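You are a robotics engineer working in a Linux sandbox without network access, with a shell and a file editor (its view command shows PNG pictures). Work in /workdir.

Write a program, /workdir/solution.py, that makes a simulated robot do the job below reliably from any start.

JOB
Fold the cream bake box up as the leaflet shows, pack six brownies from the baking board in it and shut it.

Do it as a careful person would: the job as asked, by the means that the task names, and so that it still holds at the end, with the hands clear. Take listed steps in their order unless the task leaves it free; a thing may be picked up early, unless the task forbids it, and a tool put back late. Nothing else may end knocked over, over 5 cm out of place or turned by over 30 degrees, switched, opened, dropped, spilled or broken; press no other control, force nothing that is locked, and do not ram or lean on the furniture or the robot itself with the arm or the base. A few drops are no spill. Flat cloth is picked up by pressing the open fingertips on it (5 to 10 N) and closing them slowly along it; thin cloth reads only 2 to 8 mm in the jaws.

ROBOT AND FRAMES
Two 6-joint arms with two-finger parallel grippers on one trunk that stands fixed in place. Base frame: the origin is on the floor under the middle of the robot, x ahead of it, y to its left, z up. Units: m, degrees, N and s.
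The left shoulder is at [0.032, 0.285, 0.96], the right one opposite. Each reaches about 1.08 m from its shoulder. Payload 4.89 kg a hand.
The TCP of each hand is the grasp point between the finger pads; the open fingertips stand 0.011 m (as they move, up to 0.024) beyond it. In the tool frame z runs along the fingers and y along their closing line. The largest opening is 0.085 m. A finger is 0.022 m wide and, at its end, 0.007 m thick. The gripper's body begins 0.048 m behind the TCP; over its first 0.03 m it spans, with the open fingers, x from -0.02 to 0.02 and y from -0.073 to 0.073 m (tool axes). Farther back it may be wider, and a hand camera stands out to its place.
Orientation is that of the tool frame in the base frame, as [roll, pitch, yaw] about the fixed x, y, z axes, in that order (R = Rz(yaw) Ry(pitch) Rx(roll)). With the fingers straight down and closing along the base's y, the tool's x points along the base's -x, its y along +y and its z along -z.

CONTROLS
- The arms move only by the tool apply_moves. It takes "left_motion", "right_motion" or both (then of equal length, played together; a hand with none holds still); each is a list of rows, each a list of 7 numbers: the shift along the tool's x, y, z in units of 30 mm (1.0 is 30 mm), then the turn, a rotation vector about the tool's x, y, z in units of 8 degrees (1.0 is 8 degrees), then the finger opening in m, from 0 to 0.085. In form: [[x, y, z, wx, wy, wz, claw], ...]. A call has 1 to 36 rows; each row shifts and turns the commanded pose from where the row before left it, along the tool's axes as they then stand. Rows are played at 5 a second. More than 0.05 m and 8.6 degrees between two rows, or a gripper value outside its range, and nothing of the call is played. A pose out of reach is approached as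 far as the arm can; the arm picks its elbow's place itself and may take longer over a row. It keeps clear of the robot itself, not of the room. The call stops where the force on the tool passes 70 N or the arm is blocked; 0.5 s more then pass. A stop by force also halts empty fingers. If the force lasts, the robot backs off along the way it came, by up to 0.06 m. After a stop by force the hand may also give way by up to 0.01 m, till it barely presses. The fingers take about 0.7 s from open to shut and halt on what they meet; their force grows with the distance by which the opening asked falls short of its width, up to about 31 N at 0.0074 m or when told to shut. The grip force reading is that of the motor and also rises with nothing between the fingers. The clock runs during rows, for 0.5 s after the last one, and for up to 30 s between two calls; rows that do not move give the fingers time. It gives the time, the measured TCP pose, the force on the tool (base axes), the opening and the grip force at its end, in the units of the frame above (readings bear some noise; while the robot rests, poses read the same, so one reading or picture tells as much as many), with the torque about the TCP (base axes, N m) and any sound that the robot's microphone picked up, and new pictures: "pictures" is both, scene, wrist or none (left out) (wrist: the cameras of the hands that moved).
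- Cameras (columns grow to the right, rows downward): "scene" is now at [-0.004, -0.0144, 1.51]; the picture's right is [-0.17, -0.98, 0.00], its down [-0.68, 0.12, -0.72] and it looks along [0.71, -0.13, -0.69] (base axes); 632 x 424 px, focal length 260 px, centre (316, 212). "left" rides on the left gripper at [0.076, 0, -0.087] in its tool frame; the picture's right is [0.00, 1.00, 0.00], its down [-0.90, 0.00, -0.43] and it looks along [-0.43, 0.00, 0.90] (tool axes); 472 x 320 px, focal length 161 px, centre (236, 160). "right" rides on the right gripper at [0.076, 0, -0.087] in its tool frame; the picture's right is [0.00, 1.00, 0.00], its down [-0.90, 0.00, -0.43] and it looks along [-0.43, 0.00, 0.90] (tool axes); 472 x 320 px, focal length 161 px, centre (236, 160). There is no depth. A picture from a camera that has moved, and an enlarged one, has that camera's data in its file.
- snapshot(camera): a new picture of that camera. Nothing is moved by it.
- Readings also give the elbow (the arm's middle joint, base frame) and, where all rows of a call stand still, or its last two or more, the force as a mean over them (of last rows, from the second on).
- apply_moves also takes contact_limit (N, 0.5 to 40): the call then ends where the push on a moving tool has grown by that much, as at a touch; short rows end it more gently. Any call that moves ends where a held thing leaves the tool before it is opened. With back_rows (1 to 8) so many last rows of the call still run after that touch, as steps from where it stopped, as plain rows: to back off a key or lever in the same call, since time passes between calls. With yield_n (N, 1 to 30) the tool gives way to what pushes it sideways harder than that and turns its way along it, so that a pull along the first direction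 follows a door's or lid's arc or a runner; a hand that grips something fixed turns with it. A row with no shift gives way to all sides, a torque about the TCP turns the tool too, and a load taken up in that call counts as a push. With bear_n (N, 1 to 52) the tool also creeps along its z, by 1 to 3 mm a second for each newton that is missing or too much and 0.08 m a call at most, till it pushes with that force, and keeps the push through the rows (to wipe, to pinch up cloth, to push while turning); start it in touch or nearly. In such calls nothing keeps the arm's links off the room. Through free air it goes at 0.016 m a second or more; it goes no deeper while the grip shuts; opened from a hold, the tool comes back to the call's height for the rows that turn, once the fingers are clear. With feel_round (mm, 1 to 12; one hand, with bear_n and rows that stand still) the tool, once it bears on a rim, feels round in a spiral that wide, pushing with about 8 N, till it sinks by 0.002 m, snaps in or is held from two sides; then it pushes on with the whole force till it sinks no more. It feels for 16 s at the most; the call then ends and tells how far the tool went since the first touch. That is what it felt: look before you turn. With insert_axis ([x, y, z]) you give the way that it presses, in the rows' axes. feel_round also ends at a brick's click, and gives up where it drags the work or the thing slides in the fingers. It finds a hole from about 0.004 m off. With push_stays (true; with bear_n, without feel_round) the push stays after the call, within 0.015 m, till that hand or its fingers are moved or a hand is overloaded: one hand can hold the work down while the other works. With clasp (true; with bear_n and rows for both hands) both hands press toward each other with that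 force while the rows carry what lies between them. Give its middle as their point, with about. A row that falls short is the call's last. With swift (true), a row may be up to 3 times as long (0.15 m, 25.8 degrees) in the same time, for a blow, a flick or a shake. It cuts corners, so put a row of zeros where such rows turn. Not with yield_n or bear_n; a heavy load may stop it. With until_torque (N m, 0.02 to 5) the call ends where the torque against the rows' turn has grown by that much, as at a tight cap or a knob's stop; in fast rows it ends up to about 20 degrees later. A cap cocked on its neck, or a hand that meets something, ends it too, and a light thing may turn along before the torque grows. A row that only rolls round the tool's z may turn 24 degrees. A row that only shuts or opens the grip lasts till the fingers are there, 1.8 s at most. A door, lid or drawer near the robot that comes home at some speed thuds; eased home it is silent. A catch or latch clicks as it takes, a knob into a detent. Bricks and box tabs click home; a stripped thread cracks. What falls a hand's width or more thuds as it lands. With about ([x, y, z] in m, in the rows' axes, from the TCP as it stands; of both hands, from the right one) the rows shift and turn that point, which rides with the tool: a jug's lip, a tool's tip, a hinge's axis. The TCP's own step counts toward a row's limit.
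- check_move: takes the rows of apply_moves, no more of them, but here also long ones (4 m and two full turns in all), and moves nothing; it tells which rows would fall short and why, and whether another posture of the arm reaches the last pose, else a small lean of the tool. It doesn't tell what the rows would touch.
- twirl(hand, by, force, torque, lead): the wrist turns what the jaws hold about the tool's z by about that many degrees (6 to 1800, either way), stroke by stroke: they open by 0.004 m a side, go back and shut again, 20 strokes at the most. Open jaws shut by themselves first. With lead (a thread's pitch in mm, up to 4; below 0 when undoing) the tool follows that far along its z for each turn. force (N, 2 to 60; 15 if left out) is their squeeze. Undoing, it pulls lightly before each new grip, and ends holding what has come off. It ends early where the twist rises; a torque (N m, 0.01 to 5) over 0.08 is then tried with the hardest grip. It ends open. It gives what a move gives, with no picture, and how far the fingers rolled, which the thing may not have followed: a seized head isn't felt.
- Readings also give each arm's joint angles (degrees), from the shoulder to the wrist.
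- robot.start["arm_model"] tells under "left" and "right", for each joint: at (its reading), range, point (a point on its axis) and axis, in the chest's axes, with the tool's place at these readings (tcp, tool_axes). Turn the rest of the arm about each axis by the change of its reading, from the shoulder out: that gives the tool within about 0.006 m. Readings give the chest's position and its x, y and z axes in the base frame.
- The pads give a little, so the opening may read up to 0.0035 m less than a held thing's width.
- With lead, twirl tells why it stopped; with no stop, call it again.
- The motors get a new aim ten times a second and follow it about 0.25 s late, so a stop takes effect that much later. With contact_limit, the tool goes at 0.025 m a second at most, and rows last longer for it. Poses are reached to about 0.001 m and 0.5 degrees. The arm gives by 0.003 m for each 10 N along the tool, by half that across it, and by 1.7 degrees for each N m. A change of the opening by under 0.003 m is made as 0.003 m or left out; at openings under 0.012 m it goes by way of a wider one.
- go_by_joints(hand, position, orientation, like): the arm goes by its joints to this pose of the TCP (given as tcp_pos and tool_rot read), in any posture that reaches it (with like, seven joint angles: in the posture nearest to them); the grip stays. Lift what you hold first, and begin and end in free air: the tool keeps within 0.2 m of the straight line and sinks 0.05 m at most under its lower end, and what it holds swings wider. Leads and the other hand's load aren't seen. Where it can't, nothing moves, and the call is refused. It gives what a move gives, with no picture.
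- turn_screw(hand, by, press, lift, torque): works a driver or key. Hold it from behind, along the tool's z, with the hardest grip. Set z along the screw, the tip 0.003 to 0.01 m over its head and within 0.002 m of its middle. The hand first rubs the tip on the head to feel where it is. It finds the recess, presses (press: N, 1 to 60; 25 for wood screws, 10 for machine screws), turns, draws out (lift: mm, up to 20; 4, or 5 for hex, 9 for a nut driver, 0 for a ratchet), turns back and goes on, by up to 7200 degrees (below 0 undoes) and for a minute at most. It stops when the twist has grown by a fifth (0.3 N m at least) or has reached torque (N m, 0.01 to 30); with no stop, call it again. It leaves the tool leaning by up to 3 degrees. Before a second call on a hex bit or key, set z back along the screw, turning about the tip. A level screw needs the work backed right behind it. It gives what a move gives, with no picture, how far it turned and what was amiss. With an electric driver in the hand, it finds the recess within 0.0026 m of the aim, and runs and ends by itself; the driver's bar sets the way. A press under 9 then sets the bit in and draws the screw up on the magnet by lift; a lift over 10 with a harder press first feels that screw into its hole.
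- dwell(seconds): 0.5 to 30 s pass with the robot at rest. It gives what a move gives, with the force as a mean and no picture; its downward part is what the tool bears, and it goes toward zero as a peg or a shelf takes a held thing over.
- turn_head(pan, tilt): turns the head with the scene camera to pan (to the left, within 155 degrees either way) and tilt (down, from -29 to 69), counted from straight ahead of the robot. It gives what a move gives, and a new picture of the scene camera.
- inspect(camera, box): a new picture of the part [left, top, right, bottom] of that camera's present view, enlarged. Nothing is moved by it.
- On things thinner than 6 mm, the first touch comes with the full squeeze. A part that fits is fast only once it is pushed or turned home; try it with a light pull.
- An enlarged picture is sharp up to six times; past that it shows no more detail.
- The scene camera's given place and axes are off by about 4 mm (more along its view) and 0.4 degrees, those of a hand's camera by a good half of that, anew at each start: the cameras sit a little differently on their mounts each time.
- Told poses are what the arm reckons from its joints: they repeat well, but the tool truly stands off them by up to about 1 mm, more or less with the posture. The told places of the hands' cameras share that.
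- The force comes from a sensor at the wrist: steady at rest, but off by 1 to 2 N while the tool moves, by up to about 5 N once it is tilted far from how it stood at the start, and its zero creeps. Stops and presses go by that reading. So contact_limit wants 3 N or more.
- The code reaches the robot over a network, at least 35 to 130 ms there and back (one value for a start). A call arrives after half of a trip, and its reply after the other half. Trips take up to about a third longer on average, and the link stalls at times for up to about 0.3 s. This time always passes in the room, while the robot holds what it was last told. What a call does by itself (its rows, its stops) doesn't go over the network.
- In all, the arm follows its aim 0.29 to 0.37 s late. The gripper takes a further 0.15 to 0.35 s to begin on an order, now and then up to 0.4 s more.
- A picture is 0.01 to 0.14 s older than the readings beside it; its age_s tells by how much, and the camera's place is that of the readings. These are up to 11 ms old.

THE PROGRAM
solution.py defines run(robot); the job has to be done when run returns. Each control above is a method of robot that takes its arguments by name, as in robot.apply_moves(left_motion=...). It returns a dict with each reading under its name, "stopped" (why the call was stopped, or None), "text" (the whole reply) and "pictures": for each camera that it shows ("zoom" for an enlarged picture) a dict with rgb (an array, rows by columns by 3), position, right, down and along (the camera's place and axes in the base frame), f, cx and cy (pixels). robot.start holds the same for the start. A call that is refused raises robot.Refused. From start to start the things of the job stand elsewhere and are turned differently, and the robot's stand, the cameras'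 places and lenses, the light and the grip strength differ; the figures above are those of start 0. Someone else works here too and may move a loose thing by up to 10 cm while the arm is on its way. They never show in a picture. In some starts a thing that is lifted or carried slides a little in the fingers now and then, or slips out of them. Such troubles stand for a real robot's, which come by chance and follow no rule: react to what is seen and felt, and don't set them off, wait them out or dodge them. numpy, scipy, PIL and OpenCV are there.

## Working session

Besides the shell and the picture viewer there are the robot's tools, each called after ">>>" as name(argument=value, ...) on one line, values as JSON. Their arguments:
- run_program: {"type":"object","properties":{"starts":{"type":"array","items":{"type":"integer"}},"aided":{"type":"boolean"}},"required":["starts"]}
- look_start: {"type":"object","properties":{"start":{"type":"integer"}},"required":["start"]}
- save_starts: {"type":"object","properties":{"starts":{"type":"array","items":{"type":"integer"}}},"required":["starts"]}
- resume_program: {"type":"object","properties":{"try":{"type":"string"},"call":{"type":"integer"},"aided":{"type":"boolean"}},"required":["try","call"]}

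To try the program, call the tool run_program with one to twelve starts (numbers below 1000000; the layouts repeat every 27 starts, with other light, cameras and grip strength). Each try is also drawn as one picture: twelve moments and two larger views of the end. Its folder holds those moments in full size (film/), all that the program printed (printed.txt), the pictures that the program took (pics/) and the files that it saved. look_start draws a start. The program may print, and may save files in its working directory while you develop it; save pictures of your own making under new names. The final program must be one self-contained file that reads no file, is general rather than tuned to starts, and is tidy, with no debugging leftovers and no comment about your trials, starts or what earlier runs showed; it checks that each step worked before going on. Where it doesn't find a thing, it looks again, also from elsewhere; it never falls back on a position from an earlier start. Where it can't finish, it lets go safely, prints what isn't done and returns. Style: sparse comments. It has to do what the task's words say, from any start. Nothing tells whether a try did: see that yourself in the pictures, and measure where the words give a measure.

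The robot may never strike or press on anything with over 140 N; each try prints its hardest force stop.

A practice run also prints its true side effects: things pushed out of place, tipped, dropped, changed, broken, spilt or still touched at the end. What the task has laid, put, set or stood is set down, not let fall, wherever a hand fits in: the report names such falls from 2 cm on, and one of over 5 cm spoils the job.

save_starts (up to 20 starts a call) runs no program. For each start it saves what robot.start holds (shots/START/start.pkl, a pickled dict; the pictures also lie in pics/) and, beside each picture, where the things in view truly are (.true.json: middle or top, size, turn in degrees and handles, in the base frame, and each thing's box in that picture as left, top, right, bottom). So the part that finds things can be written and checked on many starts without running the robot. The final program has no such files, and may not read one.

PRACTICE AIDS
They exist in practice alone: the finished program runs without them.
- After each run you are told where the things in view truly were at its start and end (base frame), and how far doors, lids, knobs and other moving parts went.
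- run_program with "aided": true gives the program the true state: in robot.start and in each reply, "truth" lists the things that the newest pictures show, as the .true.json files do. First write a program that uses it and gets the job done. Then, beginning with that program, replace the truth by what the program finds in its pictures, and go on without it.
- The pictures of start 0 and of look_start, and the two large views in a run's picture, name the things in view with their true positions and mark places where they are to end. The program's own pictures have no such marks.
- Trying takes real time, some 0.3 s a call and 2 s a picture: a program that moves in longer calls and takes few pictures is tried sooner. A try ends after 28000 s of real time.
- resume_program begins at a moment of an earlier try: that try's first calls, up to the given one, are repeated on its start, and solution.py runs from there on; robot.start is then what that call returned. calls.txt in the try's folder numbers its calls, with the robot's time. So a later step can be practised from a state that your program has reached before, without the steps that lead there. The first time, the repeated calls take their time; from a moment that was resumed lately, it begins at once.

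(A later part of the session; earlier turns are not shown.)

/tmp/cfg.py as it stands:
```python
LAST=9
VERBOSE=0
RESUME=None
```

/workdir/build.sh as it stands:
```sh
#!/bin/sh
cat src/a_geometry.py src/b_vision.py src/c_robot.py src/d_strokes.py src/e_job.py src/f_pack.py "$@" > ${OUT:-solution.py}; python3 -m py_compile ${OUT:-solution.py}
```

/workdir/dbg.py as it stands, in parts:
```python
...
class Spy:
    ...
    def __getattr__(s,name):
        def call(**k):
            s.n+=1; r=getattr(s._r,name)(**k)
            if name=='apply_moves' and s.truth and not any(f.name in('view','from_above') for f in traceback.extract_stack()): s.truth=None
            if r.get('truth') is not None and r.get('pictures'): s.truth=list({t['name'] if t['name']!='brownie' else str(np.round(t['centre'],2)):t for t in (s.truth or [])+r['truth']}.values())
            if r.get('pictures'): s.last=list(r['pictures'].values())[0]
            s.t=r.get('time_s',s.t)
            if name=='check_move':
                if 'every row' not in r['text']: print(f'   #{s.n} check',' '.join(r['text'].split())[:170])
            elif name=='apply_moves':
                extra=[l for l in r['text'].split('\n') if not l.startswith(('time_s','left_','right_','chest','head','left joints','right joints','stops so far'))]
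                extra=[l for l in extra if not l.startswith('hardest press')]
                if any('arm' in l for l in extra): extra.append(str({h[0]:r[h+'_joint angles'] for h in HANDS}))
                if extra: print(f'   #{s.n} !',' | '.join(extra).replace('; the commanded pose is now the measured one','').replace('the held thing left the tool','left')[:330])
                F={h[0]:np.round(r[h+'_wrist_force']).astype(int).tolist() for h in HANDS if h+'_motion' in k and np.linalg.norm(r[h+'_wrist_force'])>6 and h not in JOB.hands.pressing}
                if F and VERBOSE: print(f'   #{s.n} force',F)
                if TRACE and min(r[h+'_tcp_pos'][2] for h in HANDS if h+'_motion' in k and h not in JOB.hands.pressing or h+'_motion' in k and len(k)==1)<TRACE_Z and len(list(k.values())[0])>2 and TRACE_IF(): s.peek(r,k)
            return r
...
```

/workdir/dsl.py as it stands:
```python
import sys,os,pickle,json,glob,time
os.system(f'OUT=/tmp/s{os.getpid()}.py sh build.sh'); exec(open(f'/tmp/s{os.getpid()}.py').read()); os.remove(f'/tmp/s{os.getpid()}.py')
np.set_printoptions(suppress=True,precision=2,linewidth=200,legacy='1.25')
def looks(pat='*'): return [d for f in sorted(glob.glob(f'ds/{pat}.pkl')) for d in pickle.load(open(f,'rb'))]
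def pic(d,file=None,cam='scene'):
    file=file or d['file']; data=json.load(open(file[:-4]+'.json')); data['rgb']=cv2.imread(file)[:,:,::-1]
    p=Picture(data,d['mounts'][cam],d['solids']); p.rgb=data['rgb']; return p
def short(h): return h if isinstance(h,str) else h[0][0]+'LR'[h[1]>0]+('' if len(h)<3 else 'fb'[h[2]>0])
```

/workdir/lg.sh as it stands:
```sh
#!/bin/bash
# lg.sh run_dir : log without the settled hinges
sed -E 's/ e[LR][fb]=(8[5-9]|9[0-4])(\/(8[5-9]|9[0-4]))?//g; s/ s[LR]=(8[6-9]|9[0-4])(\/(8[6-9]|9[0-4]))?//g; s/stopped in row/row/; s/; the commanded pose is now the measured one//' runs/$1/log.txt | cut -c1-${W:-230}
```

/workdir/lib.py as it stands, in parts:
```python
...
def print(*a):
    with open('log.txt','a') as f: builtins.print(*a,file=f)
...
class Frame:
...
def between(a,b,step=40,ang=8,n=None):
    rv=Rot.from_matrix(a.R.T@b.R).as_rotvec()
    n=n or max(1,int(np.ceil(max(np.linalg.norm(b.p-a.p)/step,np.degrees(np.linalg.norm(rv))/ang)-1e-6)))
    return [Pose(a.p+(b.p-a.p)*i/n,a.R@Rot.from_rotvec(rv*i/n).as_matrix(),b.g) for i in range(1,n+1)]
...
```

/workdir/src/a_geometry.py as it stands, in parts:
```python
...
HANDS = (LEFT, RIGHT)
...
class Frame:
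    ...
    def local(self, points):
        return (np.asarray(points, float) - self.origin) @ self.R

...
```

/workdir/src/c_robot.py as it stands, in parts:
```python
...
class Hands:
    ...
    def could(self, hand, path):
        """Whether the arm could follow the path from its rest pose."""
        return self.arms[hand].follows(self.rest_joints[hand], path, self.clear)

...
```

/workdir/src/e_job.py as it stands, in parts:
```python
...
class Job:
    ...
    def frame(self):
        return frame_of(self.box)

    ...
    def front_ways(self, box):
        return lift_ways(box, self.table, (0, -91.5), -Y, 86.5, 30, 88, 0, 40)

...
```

```bash
cd /workdir; export OMP_NUM_THREADS=1; cat dry.py | head -60; cat > /tmp/w1.py <<'EOF'
import sys; sys.path.insert(0,'/workdir')
from dsl import *
for run in ('044_start26','045_start26','045_start39','045_start38'):
    S=[s for s in map(eval,open(f'runs/{run}/states.txt')) if s['k']==3][0]
    class R: start={'arm_model':S['model'],'chest position':[0,0,.96],**{h+'_tool_rot':[180,0,180] for h in HANDS},**{h+'_tcp_pos':[.5,0,1] for h in HANDS},**{h+'_finger_gap':0 for h in HANDS}}
    j=Job(R); j.box=S['box']; j.table=Frame(*S['table']); j.board=S['board']; j.brownies=S['brownies']; j.hands.rest_joints={h:np.array(q) for h,q in S['rest'].items()}
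    print(run,j.table.local(j.frame.origin))
    for k,(hand,st) in enumerate(j.front_ways(j.frame)):
        rows=sum(len(between(a,b,b.pace,min(8,.57*b.pace))) for a,b in zip(st,st[1:]))
        print('  ',k,hand,rows,j.could(hand,st),st[0].R[:,0],st[0].p)
EOF
python3 /tmp/w1.py
```

```text
import pickle,sys,os,time,traceback
os.system('OUT=/tmp/s.py sh build.sh'); exec(open('/tmp/s.py').read())
np.set_printoptions(suppress=True,precision=1,linewidth=200)
L=pickle.load(open('layouts.pkl','rb'))
def solve(arm,q,pose,lim):
    for _ in range(20):
        p,R,P,W=arm.forward(q); e=np.r_[(pose.p-p)/300,Rotation.from_matrix(pose.R@R.T).as_rotvec()]
        if np.abs(e).max()<1e-3: return q
        J=np.vstack([np.cross(W,p-P).T/300,W.T]); d=J.T@np.linalg.solve(J@J.T+1e-5*np.eye(6),e)
        q=np.clip(q+np.degrees(d)*min(1,.4/np.abs(d).max()),*lim.T)
def segdist(a,b,c,d):
    t=np.linspace(0,1,7)[:,None]; return np.linalg.norm((a+(b-a)*t)[:,None]-(c+(d-c)*t),axis=-1).min()
class Fake:
    class Refused(Exception): pass
    def __init__(s,k):
        r=pickle.load(open(f'shots/{k}/start.pkl','rb')); r.pop('pictures'); s.start=r; s.r=dict(r); s.t=0; s.notes={}; s.stage=''
        s.arm={h:Arm(r['arm_model'][h],r['chest position']) for h in HANDS}
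        s.lim={h:np.array(r['arm_model'][h]['range'])[JOINTS]+np.outer([2,2,8,2,2,2],[1,-1]) for h in HANDS}
        s.q={h:vec(*r[h+'_joint angles'])[JOINTS] for h in HANDS}
        s.pose={h:Pose(vec(*r[h+'_tcp_pos'])*1000,Rotation.from_euler('xyz',r[h+'_tool_rot'],degrees=True).as_matrix(),85) for h in HANDS}
    def dwell(s,seconds): s.t+=seconds
    def check_move(s,**k): return {'text':'ok'}
    def note(s,k,v):
        k=(s.stage,k); s.notes[k]=min(s.notes.get(k,1e9),v)
    def limbs(s,h):
        P=s.arm[h].forward(s.q[h])[2]; q=s.pose[h]; a=q.p+np.array([(0,0,-100),(30,0,-95),(85,0,-100),(0,0,5),(0,0,-40),(0,-45,-65),(0,45,-65)])@q.R.T
        return [(P[2],P[3],45),(P[3],P[4],52),(P[4],P[5],52),(P[5],a[0],42),(a[1],a[2],22),(a[3],a[4],14),(a[5],a[6],25)]
    def apply_moves(s,left_motion=None,right_motion=None,contact_limit=None):
        M={h:m for h,m in((LEFT,left_motion),(RIGHT,right_motion)) if m}; n=len(list(M.values())[0]); s.t+=.5
        for i in range(n):
            dt=.2
            for h,m in M.items():
                row=vec(*m[i]); a=s.pose[h]
                assert np.linalg.norm(row[:3])*30<=50 and np.linalg.norm(row[3:6])*8<=8.6 and 0<=row[6]<=.085,row
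                if np.abs(row[:6]).max()<1e-6 and abs(row[6]*1000-a.gap)>1: dt=1.0
                if contact_limit: dt=max(dt,np.linalg.norm(row[:3])*30/25)
                s.pose[h]=b=Pose(a.p+a.R@row[:3]*30,a.R@Rotation.from_rotvec(row[3:6]*8,degrees=True).as_matrix(),row[6]*1000)
                q=solve(s.arm[h],s.q[h],b,s.lim[h])
                if q is None: raise RuntimeError(f'IK {h} {b.p} {s.q[h]}')
                s.q[h]=q
            s.t+=dt
            if i%2==0 or i==n-1:
                A,B=s.limbs(LEFT),s.limbs(RIGHT)
                if np.linalg.norm(s.pose[LEFT].p-s.pose[RIGHT].p)<600: s.note('arms',min(segdist(a,b,c,d)-r-t for a,b,r in A for c,d,t in B))
                for h in M:
                    if s.pose[h].p[2]<900 and s.stage!='pack':
                        pts=np.vstack(finger_solids(s.pose[h])); low=pts[pts[:,2]<TABLE+36]
                        if len(low): s.note('goods',min(gap_to(low,b,(43,52)) for b in s.job.brownies or [s.job.board]))
                    for a,b,r in (A if h==LEFT else B)[1:5]:
                        for p in(a,b):
                            if s.job.table and r==52: u=s.job.table.local(p); s.note('table',np.hypot(min(u[0],0),max(u[2],0))-70)
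                            if s.job.table and p[2]-r<TABLE+300: s.note('leaflet',385+.3*(p[2]-TABLE)-s.job.table.local(p)[0]-r)
        for h in M:
            b=s.pose[h]; s.r.update({h+'_tcp_pos':list(b.p/1000),h+'_tool_rot':list(Rotation.from_matrix(b.R).as_euler('xyz',degrees=True)),h+'_finger_gap':max(b.gap,3)/1000,
              h+'_wrist_force':[0,0,30.*(b.p[2]<TABLE+14 or s.stage=="shut" and b.p[2]<TABLE+64)],h+'_joint angles':list(np.insert(s.q[h],2,0))})
        s.r.update(stopped=None,text='heard: click' if s.stage=='seat_front' else ''); return dict(s.r)
class Dry(Job):
    def look(s):
        s.looks+=1
        if s.close: s.used.append('v%d'%len(s.from_above(s.frame.world(s.close),220)))
044_start26 [ 19.47 182.04   0.  ]
   0 right 20 True [-1.   -0.02  0.  ] [526.82  61.71 717.08]
   1 right 20 False [ 1.    0.02 -0.  ] [526.82  61.71 717.08]
   2 left 20 True [-1.   -0.02 -0.  ] [520.68 378.67 717.08]
   3 left 20 False [1.   0.02 0.  ] [520.68 378.67 717.08]
   4 right 20 True [-1.   -0.02  0.  ] [528.79  65.51 713.03]
   5 right 20 False [ 1.    0.02 -0.  ] [528.79  65.51 713.03]
   6 left 20 True [-1.   -0.02 -0.  ] [522.8  374.95 713.03]
   7 left 20 False [1.   0.02 0.  ] [522.8  374.95 713.03]
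045_start26 [ 20.49 182.35   0.  ]
   0 right 20 True [-1.   -0.01  0.  ] [526.86  62.75 717.08]
   1 right 20 False [ 1.    0.01 -0.  ] [526.86  62.75 717.08]
   2 left 20 True [-1.   -0.01 -0.  ] [522.82 379.75 717.08]
   3 left 20 False [1.   0.01 0.  ] [522.82 379.75 717.08]
   4 right 20 True [-1.   -0.01  0.  ] [528.85  66.54 713.03]
   5 right 20 False [ 1.    0.01 -0.  ] [528.85  66.54 713.03]
   6 left 20 True [-1.   -0.01 -0.  ] [524.91 376.01 713.03]
   7 left 20 False [1.   0.01 0.  ] [524.91 376.01 713.03]
045_start39 [ 16.99 141.84   0.  ]
   0 right 20 True [-1.    0.01  0.  ] [519.29  24.82 717.08]
   1 right 20 True [ 1.   -0.01 -0.  ] [519.29  24.82 717.08]
   2 left 20 True [-1.    0.01 -0.  ] [523.77 341.81 717.08]
   3 left 20 True [ 1.   -0.01  0.  ] [523.77 341.81 717.08]
   4 right 20 True [-1.    0.01  0.  ] [521.39  28.56 713.03]
   5 right 20 True [ 1.   -0.01 -0.  ] [521.39  28.56 713.03]
   6 left 20 True [-1.    0.01 -0.  ] [525.76 338.02 713.03]
   7 left 20 True [ 1.   -0.01  0.  ] [525.76 338.02 713.03]
045_start38 [ 21.53 181.36   0.  ]
   0 right 20 True [-1.   -0.01  0.  ] [527.19  62.39 717.08]
   1 right 20 False [ 1.    0.01 -0.  ] [527.19  62.39 717.08]
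   2 left 20 True [-1.   -0.01 -0.  ] [524.93 379.4  717.08]
   3 left 20 False [1.   0.01 0.  ] [524.93 379.4  717.08]
   4 right 20 True [-1.   -0.01  0.  ] [529.21  66.17 713.03]
   5 right 20 False [ 1.    0.01 -0.  ] [529.21  66.17 713.03]
   6 left 20 True [-1.   -0.01 -0.  ] [527.   375.65 713.03]
   7 left 20 False [1.   0.01 0.  ] [527.   375.65 713.03]
```

```bash
cd /workdir; for d in runs/044_start* runs/045_start*; do n=$(grep -m1 '== 3 ' $d/log.txt | grep -o '#[0-9]*' | tr -d '#'); [ -z "$n" ] && continue; echo -n "$d "; sed -n "$((n)),$((n+8))p" $d/calls.txt | awk '{printf "%s:%.1f ", substr($4,1,2), $2-p; p=$2}' | cut -d' ' -f2- | tr -d '\n'; sed -n '/== 3 /,/== 4 /p' $d/log.txt | grep ' look' | grep -o 'front=[0-9/]*' | head -1; done
```

```text
runs/044_start10 ch:0.5 ch:0.1 ap:4.6 ap:4.7 ap:3.9 in:0.0 ch:0.5 ch:0.0 front=37/38
runs/044_start13 ch:0.4 ch:0.1 ap:5.2 ap:4.7 ap:4.2 in:0.1 ch:0.4 ch:0.1 front=37/38
runs/044_start16 ch:0.5 ch:0.2 ap:5.2 ap:4.8 ap:4.4 in:0.1 ch:0.5 ch:0.1 front=36/37
runs/044_start18 ch:0.5 ch:0.0 ap:4.9 ap:4.7 ap:4.0 in:0.0 ch:0.5 ch:0.1 front=36/37
runs/044_start19 ch:0.5 ch:0.1 ap:4.5 ap:4.6 ap:3.7 in:0.1 ch:0.4 ch:0.1 front=37/37
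runs/044_start20 ch:0.5 ch:0.1 ap:5.2 ap:4.7 ap:4.2 in:0.1 ch:0.5 ch:0.2 front=37/37
runs/044_start21 ch:0.5 ch:0.1 ap:4.7 ap:4.6 ap:4.1 in:0.0 ch:0.5 ch:0.0 front=37/37
runs/044_start23 ch:0.7 ch:0.1 ap:5.4 ap:4.7 ap:3.8 in:0.1 ch:0.5 ch:0.1 front=37/37
runs/044_start24 ch:0.5 ch:0.1 ap:4.5 ap:4.8 ap:3.9 in:0.1 ch:0.5 ch:0.1 front=35/36
runs/044_start26 ch:0.6 ch:0.1 ap:5.3 ap:5.6 ap:4.6 in:0.2 ch:0.5 ch:0.1 front=37/38
runs/045_start26 ch:0.5 ch:0.1 ap:5.3 ap:4.7 ap:4.5 in:0.2 ch:0.5 ch:0.2 front=27/28
runs/045_start28 ch:0.6 ch:0.1 ap:5.9 ap:4.7 ap:4.4 in:0.1 ch:0.5 ch:0.1 front=38/38
runs/045_start32 ch:0.5 ch:0.1 ap:5.6 ap:4.8 ap:4.7 in:0.1 ch:0.6 ch:0.1 front=37/38
runs/045_start35 ch:0.5 ch:0.2 ap:5.1 ap:4.8 ap:4.3 in:0.1 ch:0.7 ch:0.2 front=38/39
runs/045_start38 ch:0.5 ch:0.1 ap:6.2 ap:4.7 ap:4.7 in:0.1 ch:0.6 ch:0.1 front=38/39
runs/045_start39 ch:0.5 ch:0.1 ap:5.9 ap:4.7 ap:4.4 in:0.1 ch:0.5 ch:0.1 front=27/27
runs/045_start41 ch:0.5 ch:0.1 ap:6.5 ap:4.9 ap:5.3 in:0.0 ap:1.8 ap:0.9 front=37/38
runs/045_start42 ch:0.7 ch:0.0 ap:4.6 ap:4.7 ap:4.6 in:0.1 ch:0.4 ch:0.1 front=37/38
runs/045_start44 ch:0.5 ch:0.1 ap:5.2 ap:4.7 ap:4.2 in:0.1 ch:0.6 ch:0.1 front=35/36
runs/045_start47 ch:0.5 ch:0.1 ap:5.7 ap:4.8 ap:4.1 in:0.1 ch:0.5 ch:0.1 front=37/37
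runs/045_start49 ch:0.6 ch:0.2 ap:5.6 ap:4.8 ap:4.0 in:0.2 ch:0.4 ch:0.2 front=36/37
runs/045_start52 ch:0.5 ch:0.1 ap:4.6 ap:4.7 ap:3.8 in:0.1 ch:0.5 ch:0.2 front=38/38
```

```bash
cd /workdir; cat dev.sh; X="TRACE=['front','top','inner']; TRACE_ROWS=3; TRACE_Z=.95; TRACE_AT=-90; TRACE_IN=('fold_front',); TRACE_CAMS=['scene']; TRIES=1
_r0=Job.reach
def reach(j,ways):
    ways=list(ways); h,st=_r0(j,ways); print('   way',[k for k,(a,b) in enumerate(ways) if a==h and b[1] is st[0]],h); return h,st
Job.reach=reach
_p0=Job.pin
def pin(j,*a): raise ValueError('pin')
Job.pin=pin" bash dev.sh 4 045_start26 3; tail -5 solution.py | cut -c1-200
```

```text
#!/bin/bash
# dev.sh LAST [run_dir stage]  -> solution.py with the development layer
R=None; [ -n "$2" ] && R=$(grep "^{'k': $3," $(find runs/$2 -name states.txt) | tail -1)
printf "LAST=$1\nVERBOSE=${V:-1}\nRESUME=%s\n" "$R" > /tmp/cfg.py; echo "$X" >> /tmp/cfg.py
sh build.sh dbg.py /tmp/cfg.py; [ -n "$2" ] && echo "$R" | cut -c1-30; true
{'k': 3, 'n': 136, 'box': {'x'
    ways=list(ways); h,st=_r0(j,ways); print('   way',[k for k,(a,b) in enumerate(ways) if a==h and b[1] is st[0]],h); return h,st
Job.reach=reach
_p0=Job.pin
def pin(j,*a): raise ValueError('pin')
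Job.pin=pin
```

>>> resume_program(try="045_start26", call=136, aided=true)

```text
start 26: the program ran to its end; ended at 284 s after 23 calls; force stops 0; side effects: bake box is still touched; picture: runs/046_start26/film.png
truly, at the start (base frame, m): cream bake box middle [0.813, 0.204, 0.741], turned 25.0 degrees; brownie middle [0.911, -0.138, 0.761], turned -94.0 degrees; cream bake box inside top [0.812, 0.206, 0.743], turned 25.0 degrees; brownie middle [0.921, -0.062, 0.761], turned -97.0 degrees; brownie middle [0.838, -0.052, 0.761], turned -97.0 degrees; brownie middle [0.756, -0.041, 0.761], turned -98.0 degrees; brownie middle [0.829, -0.127, 0.761], turned -99.0 degrees; brownie middle [0.746, -0.116, 0.761], turned -102.0 degrees; cream bake box left back ear middle [0.662, 0.263, 0.741], turned to 0.0 degrees (shut 90.0, open 0.0); cream bake box left lid wing middle [0.622, 0.372, 0.741], turned to 0.0 degrees (shut 90.0, open 0.0); cream bake box back wall middle [0.763, 0.31, 0.741], turned to -0.0 degrees (shut 90.0, open 0.0); cream bake box lid middle [0.716, 0.412, 0.741], turned to 0.0 degrees (shut 90.0, open 0.0); cream bake box left side middle [0.711, 0.157, 0.741], turned to 0.0 degrees (shut 90.0, open 0.0); cream bake box lid flap middle [0.67, 0.509, 0.741], turned to 0.0 degrees (shut 90.0, open 0.0); cream bake box right back ear middle [0.865, 0.357, 0.741], turned to 0.0 degrees (shut 90.0, open 0.0); cream bake box right lid wing middle [0.807, 0.458, 0.741], turned to 0.0 degrees (shut 90.0, open 0.0)
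truly, at the end (base frame, m): cream bake box middle [0.639, 0.225, 0.741], turned -90.0 degrees; brownie middle [0.911, -0.138, 0.761], turned -94.0 degrees; cream bake box inside top [0.641, 0.225, 0.743], turned -90.0 degrees; brownie middle [0.921, -0.062, 0.761], turned -97.0 degrees; brownie middle [0.838, -0.052, 0.761], turned -97.0 degrees; brownie middle [0.756, -0.041, 0.761], turned -98.0 degrees; brownie middle [0.829, -0.127, 0.761], turned -99.0 degrees; brownie middle [0.746, -0.116, 0.761], turned -102.0 degrees; cream bake box left back ear middle [0.728, 0.284, 0.768], turned to 87.7 degrees (shut 90.0, open 0.0); cream bake box left side middle [0.639, 0.312, 0.767], turned to 88.4 degrees (shut 90.0, open 0.0); cream bake box right back ear middle [0.728, 0.167, 0.768], turned to 89.2 degrees (shut 90.0, open 0.0); cream bake box back wall middle [0.757, 0.226, 0.741], turned to 0.0 degrees (shut 90.0, open 0.0); cream bake box right side middle [0.64, 0.138, 0.767], turned to 88.9 degrees (shut 90.0, open 0.0); cream bake box left front ear middle [0.55, 0.282, 0.768], turned to 88.0 degrees (shut 90.0, open 0.0); cream bake box right front ear middle [0.551, 0.167, 0.768], turned to 88.0 degrees (shut 90.0, open 0.0); cream bake box front wall middle [0.525, 0.224, 0.754], turned to 28.0 degrees (shut 90.0, open 0.0)
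truly, parts that move: cream bake box left back ear turns from 90 (shut) to 0 (open) degrees: 0 at the start, -48.7 to 88.1 on the way, 87.7 at the end; cream bake box left lid wing turns from 90 (shut) to 0 (open) degrees: 0 at the start, 0 to 0 on the way, 0 at the end; cream bake box back wall turns from 90 (shut) to 0 (open) degrees: -0 at the start, -0 to 0.1 on the way, 0 at the end; cream bake box lid turns from 90 (shut) to 0 (open) degrees: 0 at the start, 0 to 0 on the way, 0 at the end; cream bake box left side turns from 90 (shut) to 0 (open) degrees: 0 at the start, 0 to 152.2 on the way, 88.4 at the end; cream bake box lid flap turns from 90 (shut) to 0 (open) degrees: 0 at the start, 0 to 0 on the way, 0 at the end; cream bake box right back ear turns from 90 (shut) to 0 (open) degrees: 0 at the start, -52.8 to 89.3 on the way, 89.2 at the end; cream bake box right lid wing turns from 90 (shut) to 0 (open) degrees: 0 at the start, 0 to 0.1 on the way, 0.1 at the end
```

```bash
cd /workdir; W=200 bash lg.sh 046_start26 | head -30; cat mont.py; ls runs/046_start26
```

```text
== 3 fold_front #137 t=0 real=374
   way [0] right
    peek#142 front=-0 top=0 x=636 y=224 {'l': ([-10, 27, 26], [2, -2, 40], 46), 'r': ([106, -111, -23], [1, 3, -1], 0)}
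   #143 force {'r': [5, -3, -4]}
    peek#144 front=4 top=0 x=636 y=224 {'l': ([-10, 27, 26], [1, -2, 40], 46), 'r': ([90, -125, -12], [3, 5, -4], 0)}
   #145 force {'r': [2, -6, -6]}
    peek#146 top=0 front=34 x=636 y=224 {'l': ([-11, 27, 26], [-2, -2, 40], 46), 'r': ([90, -135, 12], [6, 2, -6], 0)}
    peek#148 top=0 front=73 inner=-0 x=636 y=224 {'l': ([-11, 27, 26], [-1, -4, 41], 46), 'r': ([89, -118, 42], [1, 1, -4], 0)}
    peek#150 top=0 front=59 inner=-0 x=636 y=224 {'l': ([-11, 27, 26], [-1, -3, 40], 46), 'r': ([89, -126, 34], [1, 2, -1], 0)}
    peek#152 top=0 front=28 x=639 y=225 {'l': ([-12, 28, 26], [-3, 0, 40], 46), 'r': ([88, -134, 4], [0, 3, -1], 0)}
  #155 t=283 look e=(0.7,0.9,0.5) sup=0.96 front=27/28
   #156 check right hand would fall short: row 4, 5, 6, 7, 8 (row 4: the arm would meet the robot's body; short by 0.025 m and 0.0 degrees; another posture of the arm reaches the last 
   #157 check right hand would fall short: row 5, 6, 7, 8, 9 (row 5: the arm would meet the robot's body; short by 0.025 m and 0.0 degrees; another posture of the arm reaches the last 
   #158 check right hand would fall short: row 4, 5, 6, 7, 8 (row 4: the arm would meet the robot's body; short by 0.025 m and 0.0 degrees; another posture of the arm reaches the last 
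   #159 check right hand would fall short: row 5, 6, 7, 8, 9 (row 5: the arm would meet the robot's body; short by 0.025 m and 0.0 degrees; another posture of the arm reaches the last 
STOP fold_front ValueError('pin')
^^^^^^^^^^^
  File "solution.py", line 1771, in repeat
    def repeat(j,what,done,step,tries=5): return _rep(j,what,done,step,TRIES or tries)
                                                 ~~~~^^^^^^^^^^^^^^^^^^^^^^^^^^^^^^^^^
  File "solution.py", line 1118, in repeat
    step(attempt)
    ~~~~^^^^^^^^^
  File "solution.py", line 1409, in step
    self.fold(lambda box: twist_ways(box, self.table, self.box['front']), TRAY_PIN, {'front': 38, 'top': 49},
    ~~~~~~~~~^^^^^^^^^^^^^^^^^^^^^^^^^^^^^^^^^^^^^^^^^^^^^^^^^^^^^^^^^^^^^^^^^^^^^^^^^^^^^^^^^^^^^^^^^^^^^^^^
              {'front': (10, 70), 'top': (0, 90)})
              ^^^^^^^^^^^^^^^^^^^^^^^^^^^^^^^^^^^^
  File "solution.py", line 1105, in fold
    self.pin(ways, at)
#!/usr/bin/env python3
import sys,glob
from PIL import Image,ImageDraw
out=sys.argv[1]; cols=int(sys.argv[2]); fs=sys.argv[3:]
ims=[Image.open(f).convert('RGB') for f in fs]
w=max(i.width for i in ims);h=max(i.height for i in ims)
W=Image.new('RGB',(w*cols,h*((len(fs)+cols-1)//cols)))
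d=ImageDraw.Draw(W)
for i,(f,im) in enumerate(zip(fs,ims)):
    W.paste(im,(w*(i%cols),h*(i//cols))); d.text((w*(i%cols)+3,h*(i//cols)+3),f.split('/')[-1][:-4],fill=(0,255,255))
import os
m=int(os.environ.get("MW",1400))
if W.width>m: W=W.resize((m,W.height*m//W.width),Image.LANCZOS)
W.save(out)
calls.txt
dump.pkl
film
film.png
log.txt
peek_142.jpg
peek_144.jpg
peek_146.jpg
peek_148.jpg
peek_150.jpg
peek_152.jpg
pics
printed.txt
solution.py
states.txt
```

```bash
cd /workdir; sed -i 's/len(list(k.values())\[0\])>2 and TRACE_IF/len(list(k.values())[0])>min(2,TRACE_ROWS-1) and TRACE_IF/' dbg.py; sed -i 's/^TRACE_ROWS=3/TRACE_ROWS=1/; s/TRACE_ROWS=3;/TRACE_ROWS=1;/' /tmp/cfg.py; sh build.sh dbg.py /tmp/cfg.py; grep -n "TRACE_ROWS" solution.py
```

```text
1755:                if TRACE and min(r[h+'_tcp_pos'][2] for h in HANDS if h+'_motion' in k and h not in JOB.hands.pressing or h+'_motion' in k and len(k)==1)<TRACE_Z and len(list(k.values())[0])>min(2,TRACE_ROWS-1) and TRACE_IF(): s.peek(r,k)
1777:    ROWS=TRACE_ROWS if TRACE and TRACE_IF() else 36
1780:Hands.go=go; TRACE_ROWS=8
1880:TRACE=['front','top','inner']; TRACE_ROWS=1; TRACE_Z=.95; TRACE_AT=-90; TRACE_IN=('fold_front',); TRACE_CAMS=['scene']; TRIES=1
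```

>>> resume_program(try="045_start26", call=136, aided=true)

```text
start 26: the program ran to its end; ended at 466 s after 304 calls; force stops 0; side effects: none; picture: runs/047_start26/film.png
truly, at the start (base frame, m): cream bake box middle [0.813, 0.204, 0.741], turned 25.0 degrees; brownie middle [0.911, -0.138, 0.761], turned -94.0 degrees; cream bake box inside top [0.812, 0.206, 0.743], turned 25.0 degrees; brownie middle [0.921, -0.062, 0.761], turned -97.0 degrees; brownie middle [0.838, -0.052, 0.761], turned -97.0 degrees; brownie middle [0.756, -0.041, 0.761], turned -98.0 degrees; brownie middle [0.829, -0.127, 0.761], turned -99.0 degrees; brownie middle [0.746, -0.116, 0.761], turned -102.0 degrees; cream bake box left back ear middle [0.662, 0.263, 0.741], turned to 0.0 degrees (shut 90.0, open 0.0); cream bake box left lid wing middle [0.622, 0.372, 0.741], turned to 0.0 degrees (shut 90.0, open 0.0); cream bake box back wall middle [0.763, 0.31, 0.741], turned to -0.0 degrees (shut 90.0, open 0.0); cream bake box lid middle [0.716, 0.412, 0.741], turned to 0.0 degrees (shut 90.0, open 0.0); cream bake box left side middle [0.711, 0.157, 0.741], turned to 0.0 degrees (shut 90.0, open 0.0); cream bake box lid flap middle [0.67, 0.509, 0.741], turned to 0.0 degrees (shut 90.0, open 0.0); cream bake box right back ear middle [0.865, 0.357, 0.741], turned to 0.0 degrees (shut 90.0, open 0.0); cream bake box right lid wing middle [0.807, 0.458, 0.741], turned to 0.0 degrees (shut 90.0, open 0.0)
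truly, at the end (base frame, m): cream bake box middle [0.638, 0.224, 0.742], turned -90.0 degrees; brownie middle [0.911, -0.138, 0.761], turned -94.0 degrees; cream bake box inside top [0.64, 0.224, 0.743], turned -90.0 degrees; brownie middle [0.921, -0.062, 0.761], turned -97.0 degrees; brownie middle [0.838, -0.052, 0.761], turned -97.0 degrees; brownie middle [0.756, -0.041, 0.761], turned -98.0 degrees; brownie middle [0.829, -0.127, 0.761], turned -99.0 degrees; brownie middle [0.746, -0.116, 0.761], turned -102.0 degrees; cream bake box wall top middle [0.55, 0.224, 0.793], turned to 77.9 degrees (shut 90.0, open 0.0); cream bake box inner wall middle [0.554, 0.224, 0.769], turned to 101.1 degrees (shut 90.0, open 0.0); cream bake box right side middle [0.638, 0.137, 0.767], turned to 90.2 degrees (shut 90.0, open 0.0); cream bake box left side middle [0.639, 0.31, 0.767], turned to 90.2 degrees (shut 90.0, open 0.0); cream bake box front wall middle [0.547, 0.224, 0.767], turned to 89.6 degrees (shut 90.0, open 0.0); cream bake box right back ear middle [0.727, 0.165, 0.767], turned to 89.2 degrees (shut 90.0, open 0.0); cream bake box left back ear middle [0.728, 0.281, 0.767], turned to 87.6 degrees (shut 90.0, open 0.0); cream bake box right front ear middle [0.55, 0.167, 0.767], turned to 89.6 degrees (shut 90.0, open 0.0)
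truly, parts that move: cream bake box left back ear turns from 90 (shut) to 0 (open) degrees: 0 at the start, 0 to 87.7 on the way, 87.6 at the end; cream bake box left lid wing turns from 90 (shut) to 0 (open) degrees: 0 at the start, 0 to 0 on the way, 0 at the end; cream bake box back wall turns from 90 (shut) to 0 (open) degrees: -0 at the start, -0 to -0 on the way, -0 at the end; cream bake box lid turns from 90 (shut) to 0 (open) degrees: 0 at the start, 0 to 0 on the way, 0 at the end; cream bake box left side turns from 90 (shut) to 0 (open) degrees: 0 at the start, 0 to 90.4 on the way, 90.2 at the end; cream bake box lid flap turns from 90 (shut) to 0 (open) degrees: 0 at the start, 0 to 0 on the way, 0 at the end; cream bake box right back ear turns from 90 (shut) to 0 (open) degrees: 0 at the start, 0 to 89.3 on the way, 89.2 at the end; cream bake box right lid wing turns from 90 (shut) to 0 (open) degrees: 0 at the start, 0 to 0 on the way, 0 at the end
```

```bash
cd /workdir; W=200 bash lg.sh 047_start26 | grep -v force | head -30
```

```text
== 3 fold_front #137 t=0 real=1
   way [0] right
    peek#142 front=-0 x=636 y=224 {'l': ([-10, 27, 26], [2, -2, 40], 46), 'r': ([141, -111, -22], [1, 3, -1], 0)}
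    peek#144 front=-0 x=636 y=224 {'l': ([-10, 27, 26], [2, -2, 40], 46), 'r': ([123, -112, -22], [1, 3, -1], 0)}
    peek#146 front=-0 top=0 x=636 y=224 {'l': ([-10, 27, 26], [1, -1, 41], 46), 'r': ([106, -111, -23], [1, 3, -1], 0)}
    peek#148 front=-0 top=0 x=636 y=224 {'l': ([-10, 27, 26], [2, -1, 40], 46), 'r': ([89, -111, -23], [1, 3, -2], 0)}
    peek#150 front=-0 top=0 x=636 y=224 {'l': ([-10, 27, 26], [1, -2, 40], 46), 'r': ([89, -119, -17], [0, 3, -1], 0)}
    peek#152 front=5 top=0 x=636 y=224 {'l': ([-10, 27, 26], [1, -2, 40], 46), 'r': ([90, -125, -12], [3, 5, -4], 0)}
    peek#154 front=12 top=0 x=636 y=224 {'l': ([-10, 27, 26], [0, -3, 41], 46), 'r': ([90, -129, -6], [6, 6, -7], 0)}
    peek#156 front=22 top=0 x=636 y=224 {'l': ([-11, 27, 26], [0, -3, 41], 46), 'r': ([90, -134, 3], [5, 5, -7], 0)}
    peek#158 top=0 front=35 x=636 y=224 {'l': ([-11, 27, 26], [0, -3, 41], 46), 'r': ([90, -135, 13], [5, 3, -6], 0)}
    peek#160 top=0 front=47 x=636 y=224 {'l': ([-11, 27, 26], [-1, -3, 40], 46), 'r': ([90, -132, 23], [4, 2, -5], 0)}
    peek#162 top=0 front=59 x=636 y=224 {'l': ([-11, 27, 26], [-1, -3, 41], 46), 'r': ([89, -127, 34], [2, 0, -3], 0)}
    peek#164 top=0 front=73 inner=-0 x=636 y=224 {'l': ([-11, 27, 26], [0, -3, 40], 46), 'r': ([88, -118, 42], [1, 0, -3], 0)}
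    peek#166 top=0 front=88 inner=-0 x=636 y=224 {'l': ([-11, 27, 26], [-1, -2, 40], 46), 'r': ([88, -106, 47], [1, 1, -2], 0)}
    peek#168 top=0 front=73 inner=-0 x=636 y=224 {'l': ([-11, 27, 26], [-1, -2, 40], 46), 'r': ([89, -118, 43], [2, 1, -1], 0)}
    peek#170 top=0 front=60 inner=-0 x=636 y=224 {'l': ([-11, 27, 26], [0, -2, 40], 46), 'r': ([89, -126, 35], [1, 2, -1], 0)}
    peek#172 top=0 front=48 x=636 y=224 {'l': ([-11, 27, 26], [-1, -2, 40], 46), 'r': ([89, -133, 27], [5, -3, 6], 0)}
    peek#174 top=0 front=40 x=637 y=225 {'l': ([-11, 27, 26], [0, -2, 40], 46), 'r': ([88, -135, 14], [0, 2, -1], 0)}
    peek#176 front=40 top=0 x=637 y=225 {'l': ([-11, 27, 26], [0, -2, 41], 46), 'r': ([89, -134, 4], [1, 3, 0], 0)}
    peek#178 front=40 x=637 y=225 {'l': ([-11, 27, 26], [-1, -2, 41], 46), 'r': ([124, -134, 4], [0, 3, 0], 0)}
    peek#180 front=40 x=637 y=225 {'l': ([-11, 27, 26], [-1, -3, 41], 46), 'r': ([158, -134, 4], [0, 3, -1], 0)}
  #182 t=295 look e=(0.3,0.9,0.5) sup=0.94 front=40/40
   way [0] right
    peek#187 inner=-0 top=-0 front=40 x=637 y=224 {'l': ([-9, 26, 26], [0, -2, 41], 46), 'r': ([6, -193, 86], [1, 2, -1], 60)}
    peek#189 inner=-0 top=-0 front=40 x=637 y=224 {'l': ([-9, 26, 26], [0, -2, 40], 46), 'r': ([7, -183, 77], [1, 2, -1], 60)}
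    peek#191 inner=-0 top=-0 front=40 x=637 y=224 {'l': ([-9, 26, 26], [0, -2, 40], 46), 'r': ([6, -173, 69], [1, 2, 0], 60)}
    peek#193 inner=-0 top=-0 front=40 x=637 y=224 {'l': ([-9, 26, 26], [0, -3, 41], 46), 'r': ([6, -163, 61], [1, 2, -1], 60)}
    peek#195 inner=-0 top=-0 front=40 x=637 y=224 {'l': ([-9, 26, 26], [0, -2, 40], 46), 'r': ([8, -167, 64], [1, 2, -1], 8)}
    peek#197 inner=-0 top=-0 front=40 x=637 y=224 {'l': ([-9, 26, 26], [0, -2, 40], 46), 'r': ([8, -167, 64], [1, 2, -1], 8)}
```

```bash
cd /workdir; python3 mont.py /tmp/m.png 3 runs/047_start26/peek_1{66,70,72,74}.jpg runs/046_start26/peek_15{0,2}.jpg
```

```text
(no output)
```

View /tmp/m.png

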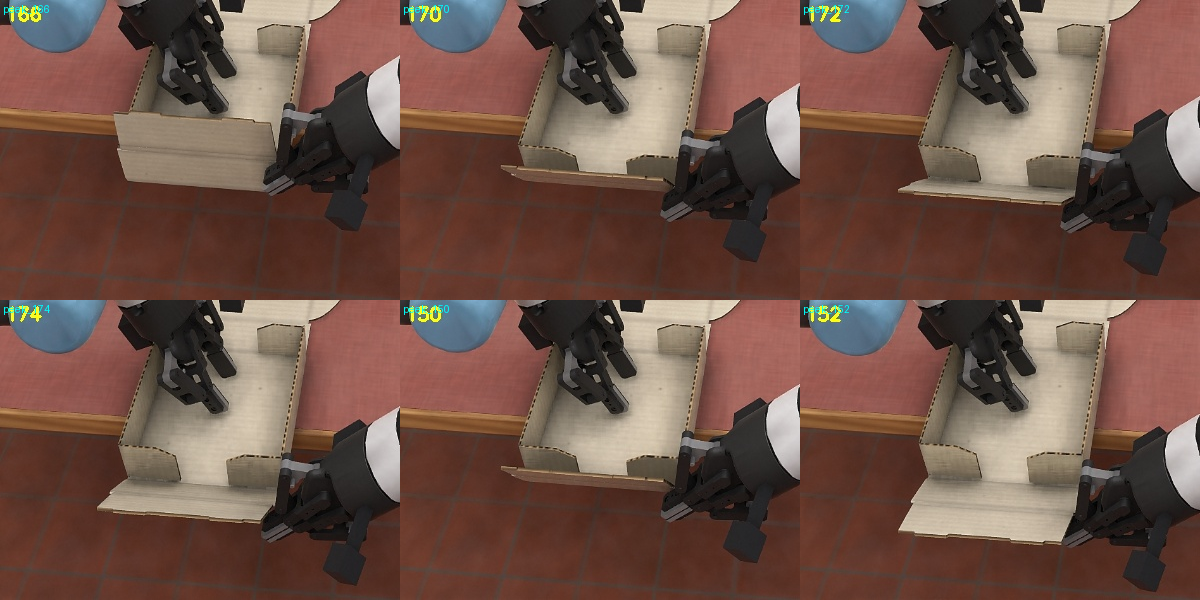

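```bash
cd /workdir; grep -h straighten runs/045_start*/log.txt | awk '{print $3,$4,$5}' | sed 's/sup=//' | sort -k2 | paste - - | head -50; grep -h 'hover_over' runs/045_start*/log.txt runs/044_start*/log.txt| awk '{print $4,$3,$5}' | sort | head -24
```

```text
d=(5.0,-0.5,0) 0.36 err=(5.2,-0.3,z0,1)	d=(4.4,2.7,-0) 0.38 err=(6.2,1.7,z0,0)
d=(3.8,-0.9,0) 0.41 err=(6.5,-1.6,z0,-0)	d=(6.5,-1.4,0) 0.44 err=(7.0,1.0,z0,-0)
d=(2.5,-4.7,-0) 0.45 err=(1.7,-0.8,z0,-0)	d=(2.1,-5.6,0) 0.46 err=(4.2,-5.8,z0,-0)
d=(6.5,-0.4,0) 0.47 err=(5.4,-0.8,z0,-0)	d=(3.2,0.9,0) 0.49 err=(0.7,2.1,z0,0)
d=(1.4,-1.7,-0) 0.49 err=(1.5,0.7,z0,-1)	d=(1.4,2.5,0) 0.49 err=(5.6,2.4,z0,1)
d=(-0.3,3.2,0) 0.50 err=(1.7,3.2,z0,-0)	d=(6.2,1.8,-0) 0.50 err=(13.8,2.0,z0,-1)
d=(3.6,3.3,-0) 0.53 err=(2.6,2.6,z0,-0)	d=(1.7,-1.6,-0) 0.53 err=(3.2,-2.3,z0,-0)
d=(3.9,0.1,-0) 0.55 err=(4.3,0.1,z0,0)	d=(1.8,2.0,-0) 0.57 err=(3.8,0.8,z0,0)
d=(0.0,0.8,0) 0.58 err=(0.7,1.2,z0,0)	d=(-0.9,2.5,0) 0.58 err=(2.0,1.6,z0,-0)
d=(5.7,0.4,0) 0.58 err=(2.4,1.0,z0,0)	d=(1.4,-4.3,-0) 0.59 err=(1.6,0.2,z0,-1)
d=(-1.5,1.7,0) 0.59 err=(2.1,2.0,z0,0)	d=(2.2,-0.8,0) 0.62 err=(2.6,-0.5,z0,0)
d=(4.3,-2.5,-0) 0.62 err=(4.0,-0.6,z0,1)	d=(0.6,-1.8,0) 0.63 err=(2.3,-0.3,z0,-0)
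d=(-0.3,1.2,0) 0.65 err=(2.5,0.5,z0,-0)	d=(-1.0,1.6,0) 0.67 err=(2.3,0.9,z0,1)
d=(-0.1,2.3,-0) 0.68 err=(1.3,0.1,z0,0)	d=(3.5,2.9,0) 0.68 err=(2.4,1.2,z0,0)
d=(-1.8,1.6,0) 0.69 err=(2.5,1.9,z0,0)	d=(3.0,0.9,0) 0.70 err=(1.9,1.4,z0,-0)
d=(2.7,2.3,0) 0.72 err=(1.0,1.5,z0,0)	d=(2.4,2.2,0) 0.73 err=(0.6,1.3,z0,0)
d=(0.3,1.5,0) 0.74 err=(2.3,0.2,z0,-0)	d=(0.8,-1.1,0) 0.77 err=(0.9,0.3,z0,-0)
d=(3.6,-0.2,0) 0.78 err=(1.2,1.0,z0,0)	d=(1.9,2.5,0) 0.78 err=(1.9,2.2,z0,-0)
d=(0.1,-1.3,-0) 0.78 err=(2.6,-1.1,z0,-0)	d=(1.4,3.4,0) 0.79 err=(1.3,3.1,z0,0)
d=(1.0,-1.4,-0) 0.82 err=(1.1,0.6,z0,0)	d=(-0.3,2.9,0) 0.82 err=(3.0,2.0,z0,0)
d=(1.8,-1.6,0) 0.84 err=(1.0,-0.5,z0,-0)	d=(-0.9,0.6,0) 0.87 err=(1.3,0.8,z0,-0)
d=(3.6,1.3,0) 0.87 err=(2.1,0.6,z0,0)	d=(5.1,2.0,-0) 0.88 err=(1.6,-0.3,z0,0)
d=(3.2,-2.7,-0) 0.89 err=(1.7,0.2,z0,-1)	d=(1.3,-0.7,0) 0.89 err=(2.0,0.3,z0,-0)
d=(0.3,0.8,0) 0.89 err=(2.2,0.2,z0,-0)	d=(0.6,-0.5,-0) 0.89 err=(2.3,-0.3,z0,-0)
d=(-0.3,0.9,0) 0.89 err=(2.4,-0.3,z0,-0)	d=(1.5,-1.2,0) 0.89 err=(2.6,-0.8,z0,-0)
d=(-0.9,1.7,0) 0.89 err=(2.7,2.3,z0,-0)	d=(-0.0,-3.3,-0) 0.90 err=(-0.4,-1.5,z0,-0)
d=(0.2,1.7,0) 0.90 err=(2.1,0.9,z0,1)	d=(0.6,-3.1,-0) 0.92 err=(-0.6,-1.3,z0,-0)
d=(-0.3,-1.1,0) 0.92 err=(1.2,0.3,z0,-0)	d=(-0.4,-1.0,-0) 0.92 err=(1.9,-1.1,z0,-0)
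d=(1.9,-1.3,0) 0.94 err=(1.6,-0.2,z0,-0)	d=(-0.4,0.3,0) 0.95 err=(1.3,0.6,z0,-0)
None err=(-1.4,1.2,z0,0) 	
err=(-126.2,-479.7,z-3,90) None 
err=(-126.3,-479.5,z-3,90) None 
err=(-131.7,-480.4,z-3,-0) None 
err=(-151.2,-455.0,z-3,89) None 
err=(-153.6,-452.6,z-3,89) None 
err=(-154.4,-451.7,z-3,89) None 
err=(-198.0,-388.7,z-3,-75) None 
err=(-198.9,-388.2,z-3,-75) None 
err=(-199.2,-388.0,z-3,-75) None 
err=(-64.0,23.2,z0,1) None 
err=(77.6,-9.1,z0,-3) None 
sup=0.33 d=(-16.8,-17.1,-9) err=(14.6,-6.8,z0,-9)
sup=0.36 d=(11.7,15.0,-2) err=(14.7,-16.1,z0,2)
sup=0.43 d=(2.0,-4.2,0) err=(0.6,-3.6,z0,-1)
sup=0.44 d=(-2.6,6.5,89) err=(-3.5,5.4,z0,90)
sup=0.44 d=(-3.3,5.4,-90) err=(-4.7,5.9,z0,90)
sup=0.46 d=(12.9,-18.9,86) err=(-2.2,7.5,z0,89)
sup=0.48 d=(2.1,5.9,89) err=(2.8,6.6,z0,90)
sup=0.50 d=(2.1,5.6,89) err=(2.7,6.5,z0,90)
sup=0.54 d=(0.0,1.4,0) err=(-0.9,1.1,z0,-0)
sup=0.56 d=(-0.0,0.1,0) err=(-0.9,2.1,z0,1)
sup=0.57 d=(-1.2,2.9,-2) err=(45.2,-11.2,z0,-1)
sup=0.59 d=(-0.0,2.2,5) err=(17.2,-72.5,z0,2)
sup=0.59 d=(-0.4,-0.1,-2) err=(53.8,-51.4,z0,-4)
```

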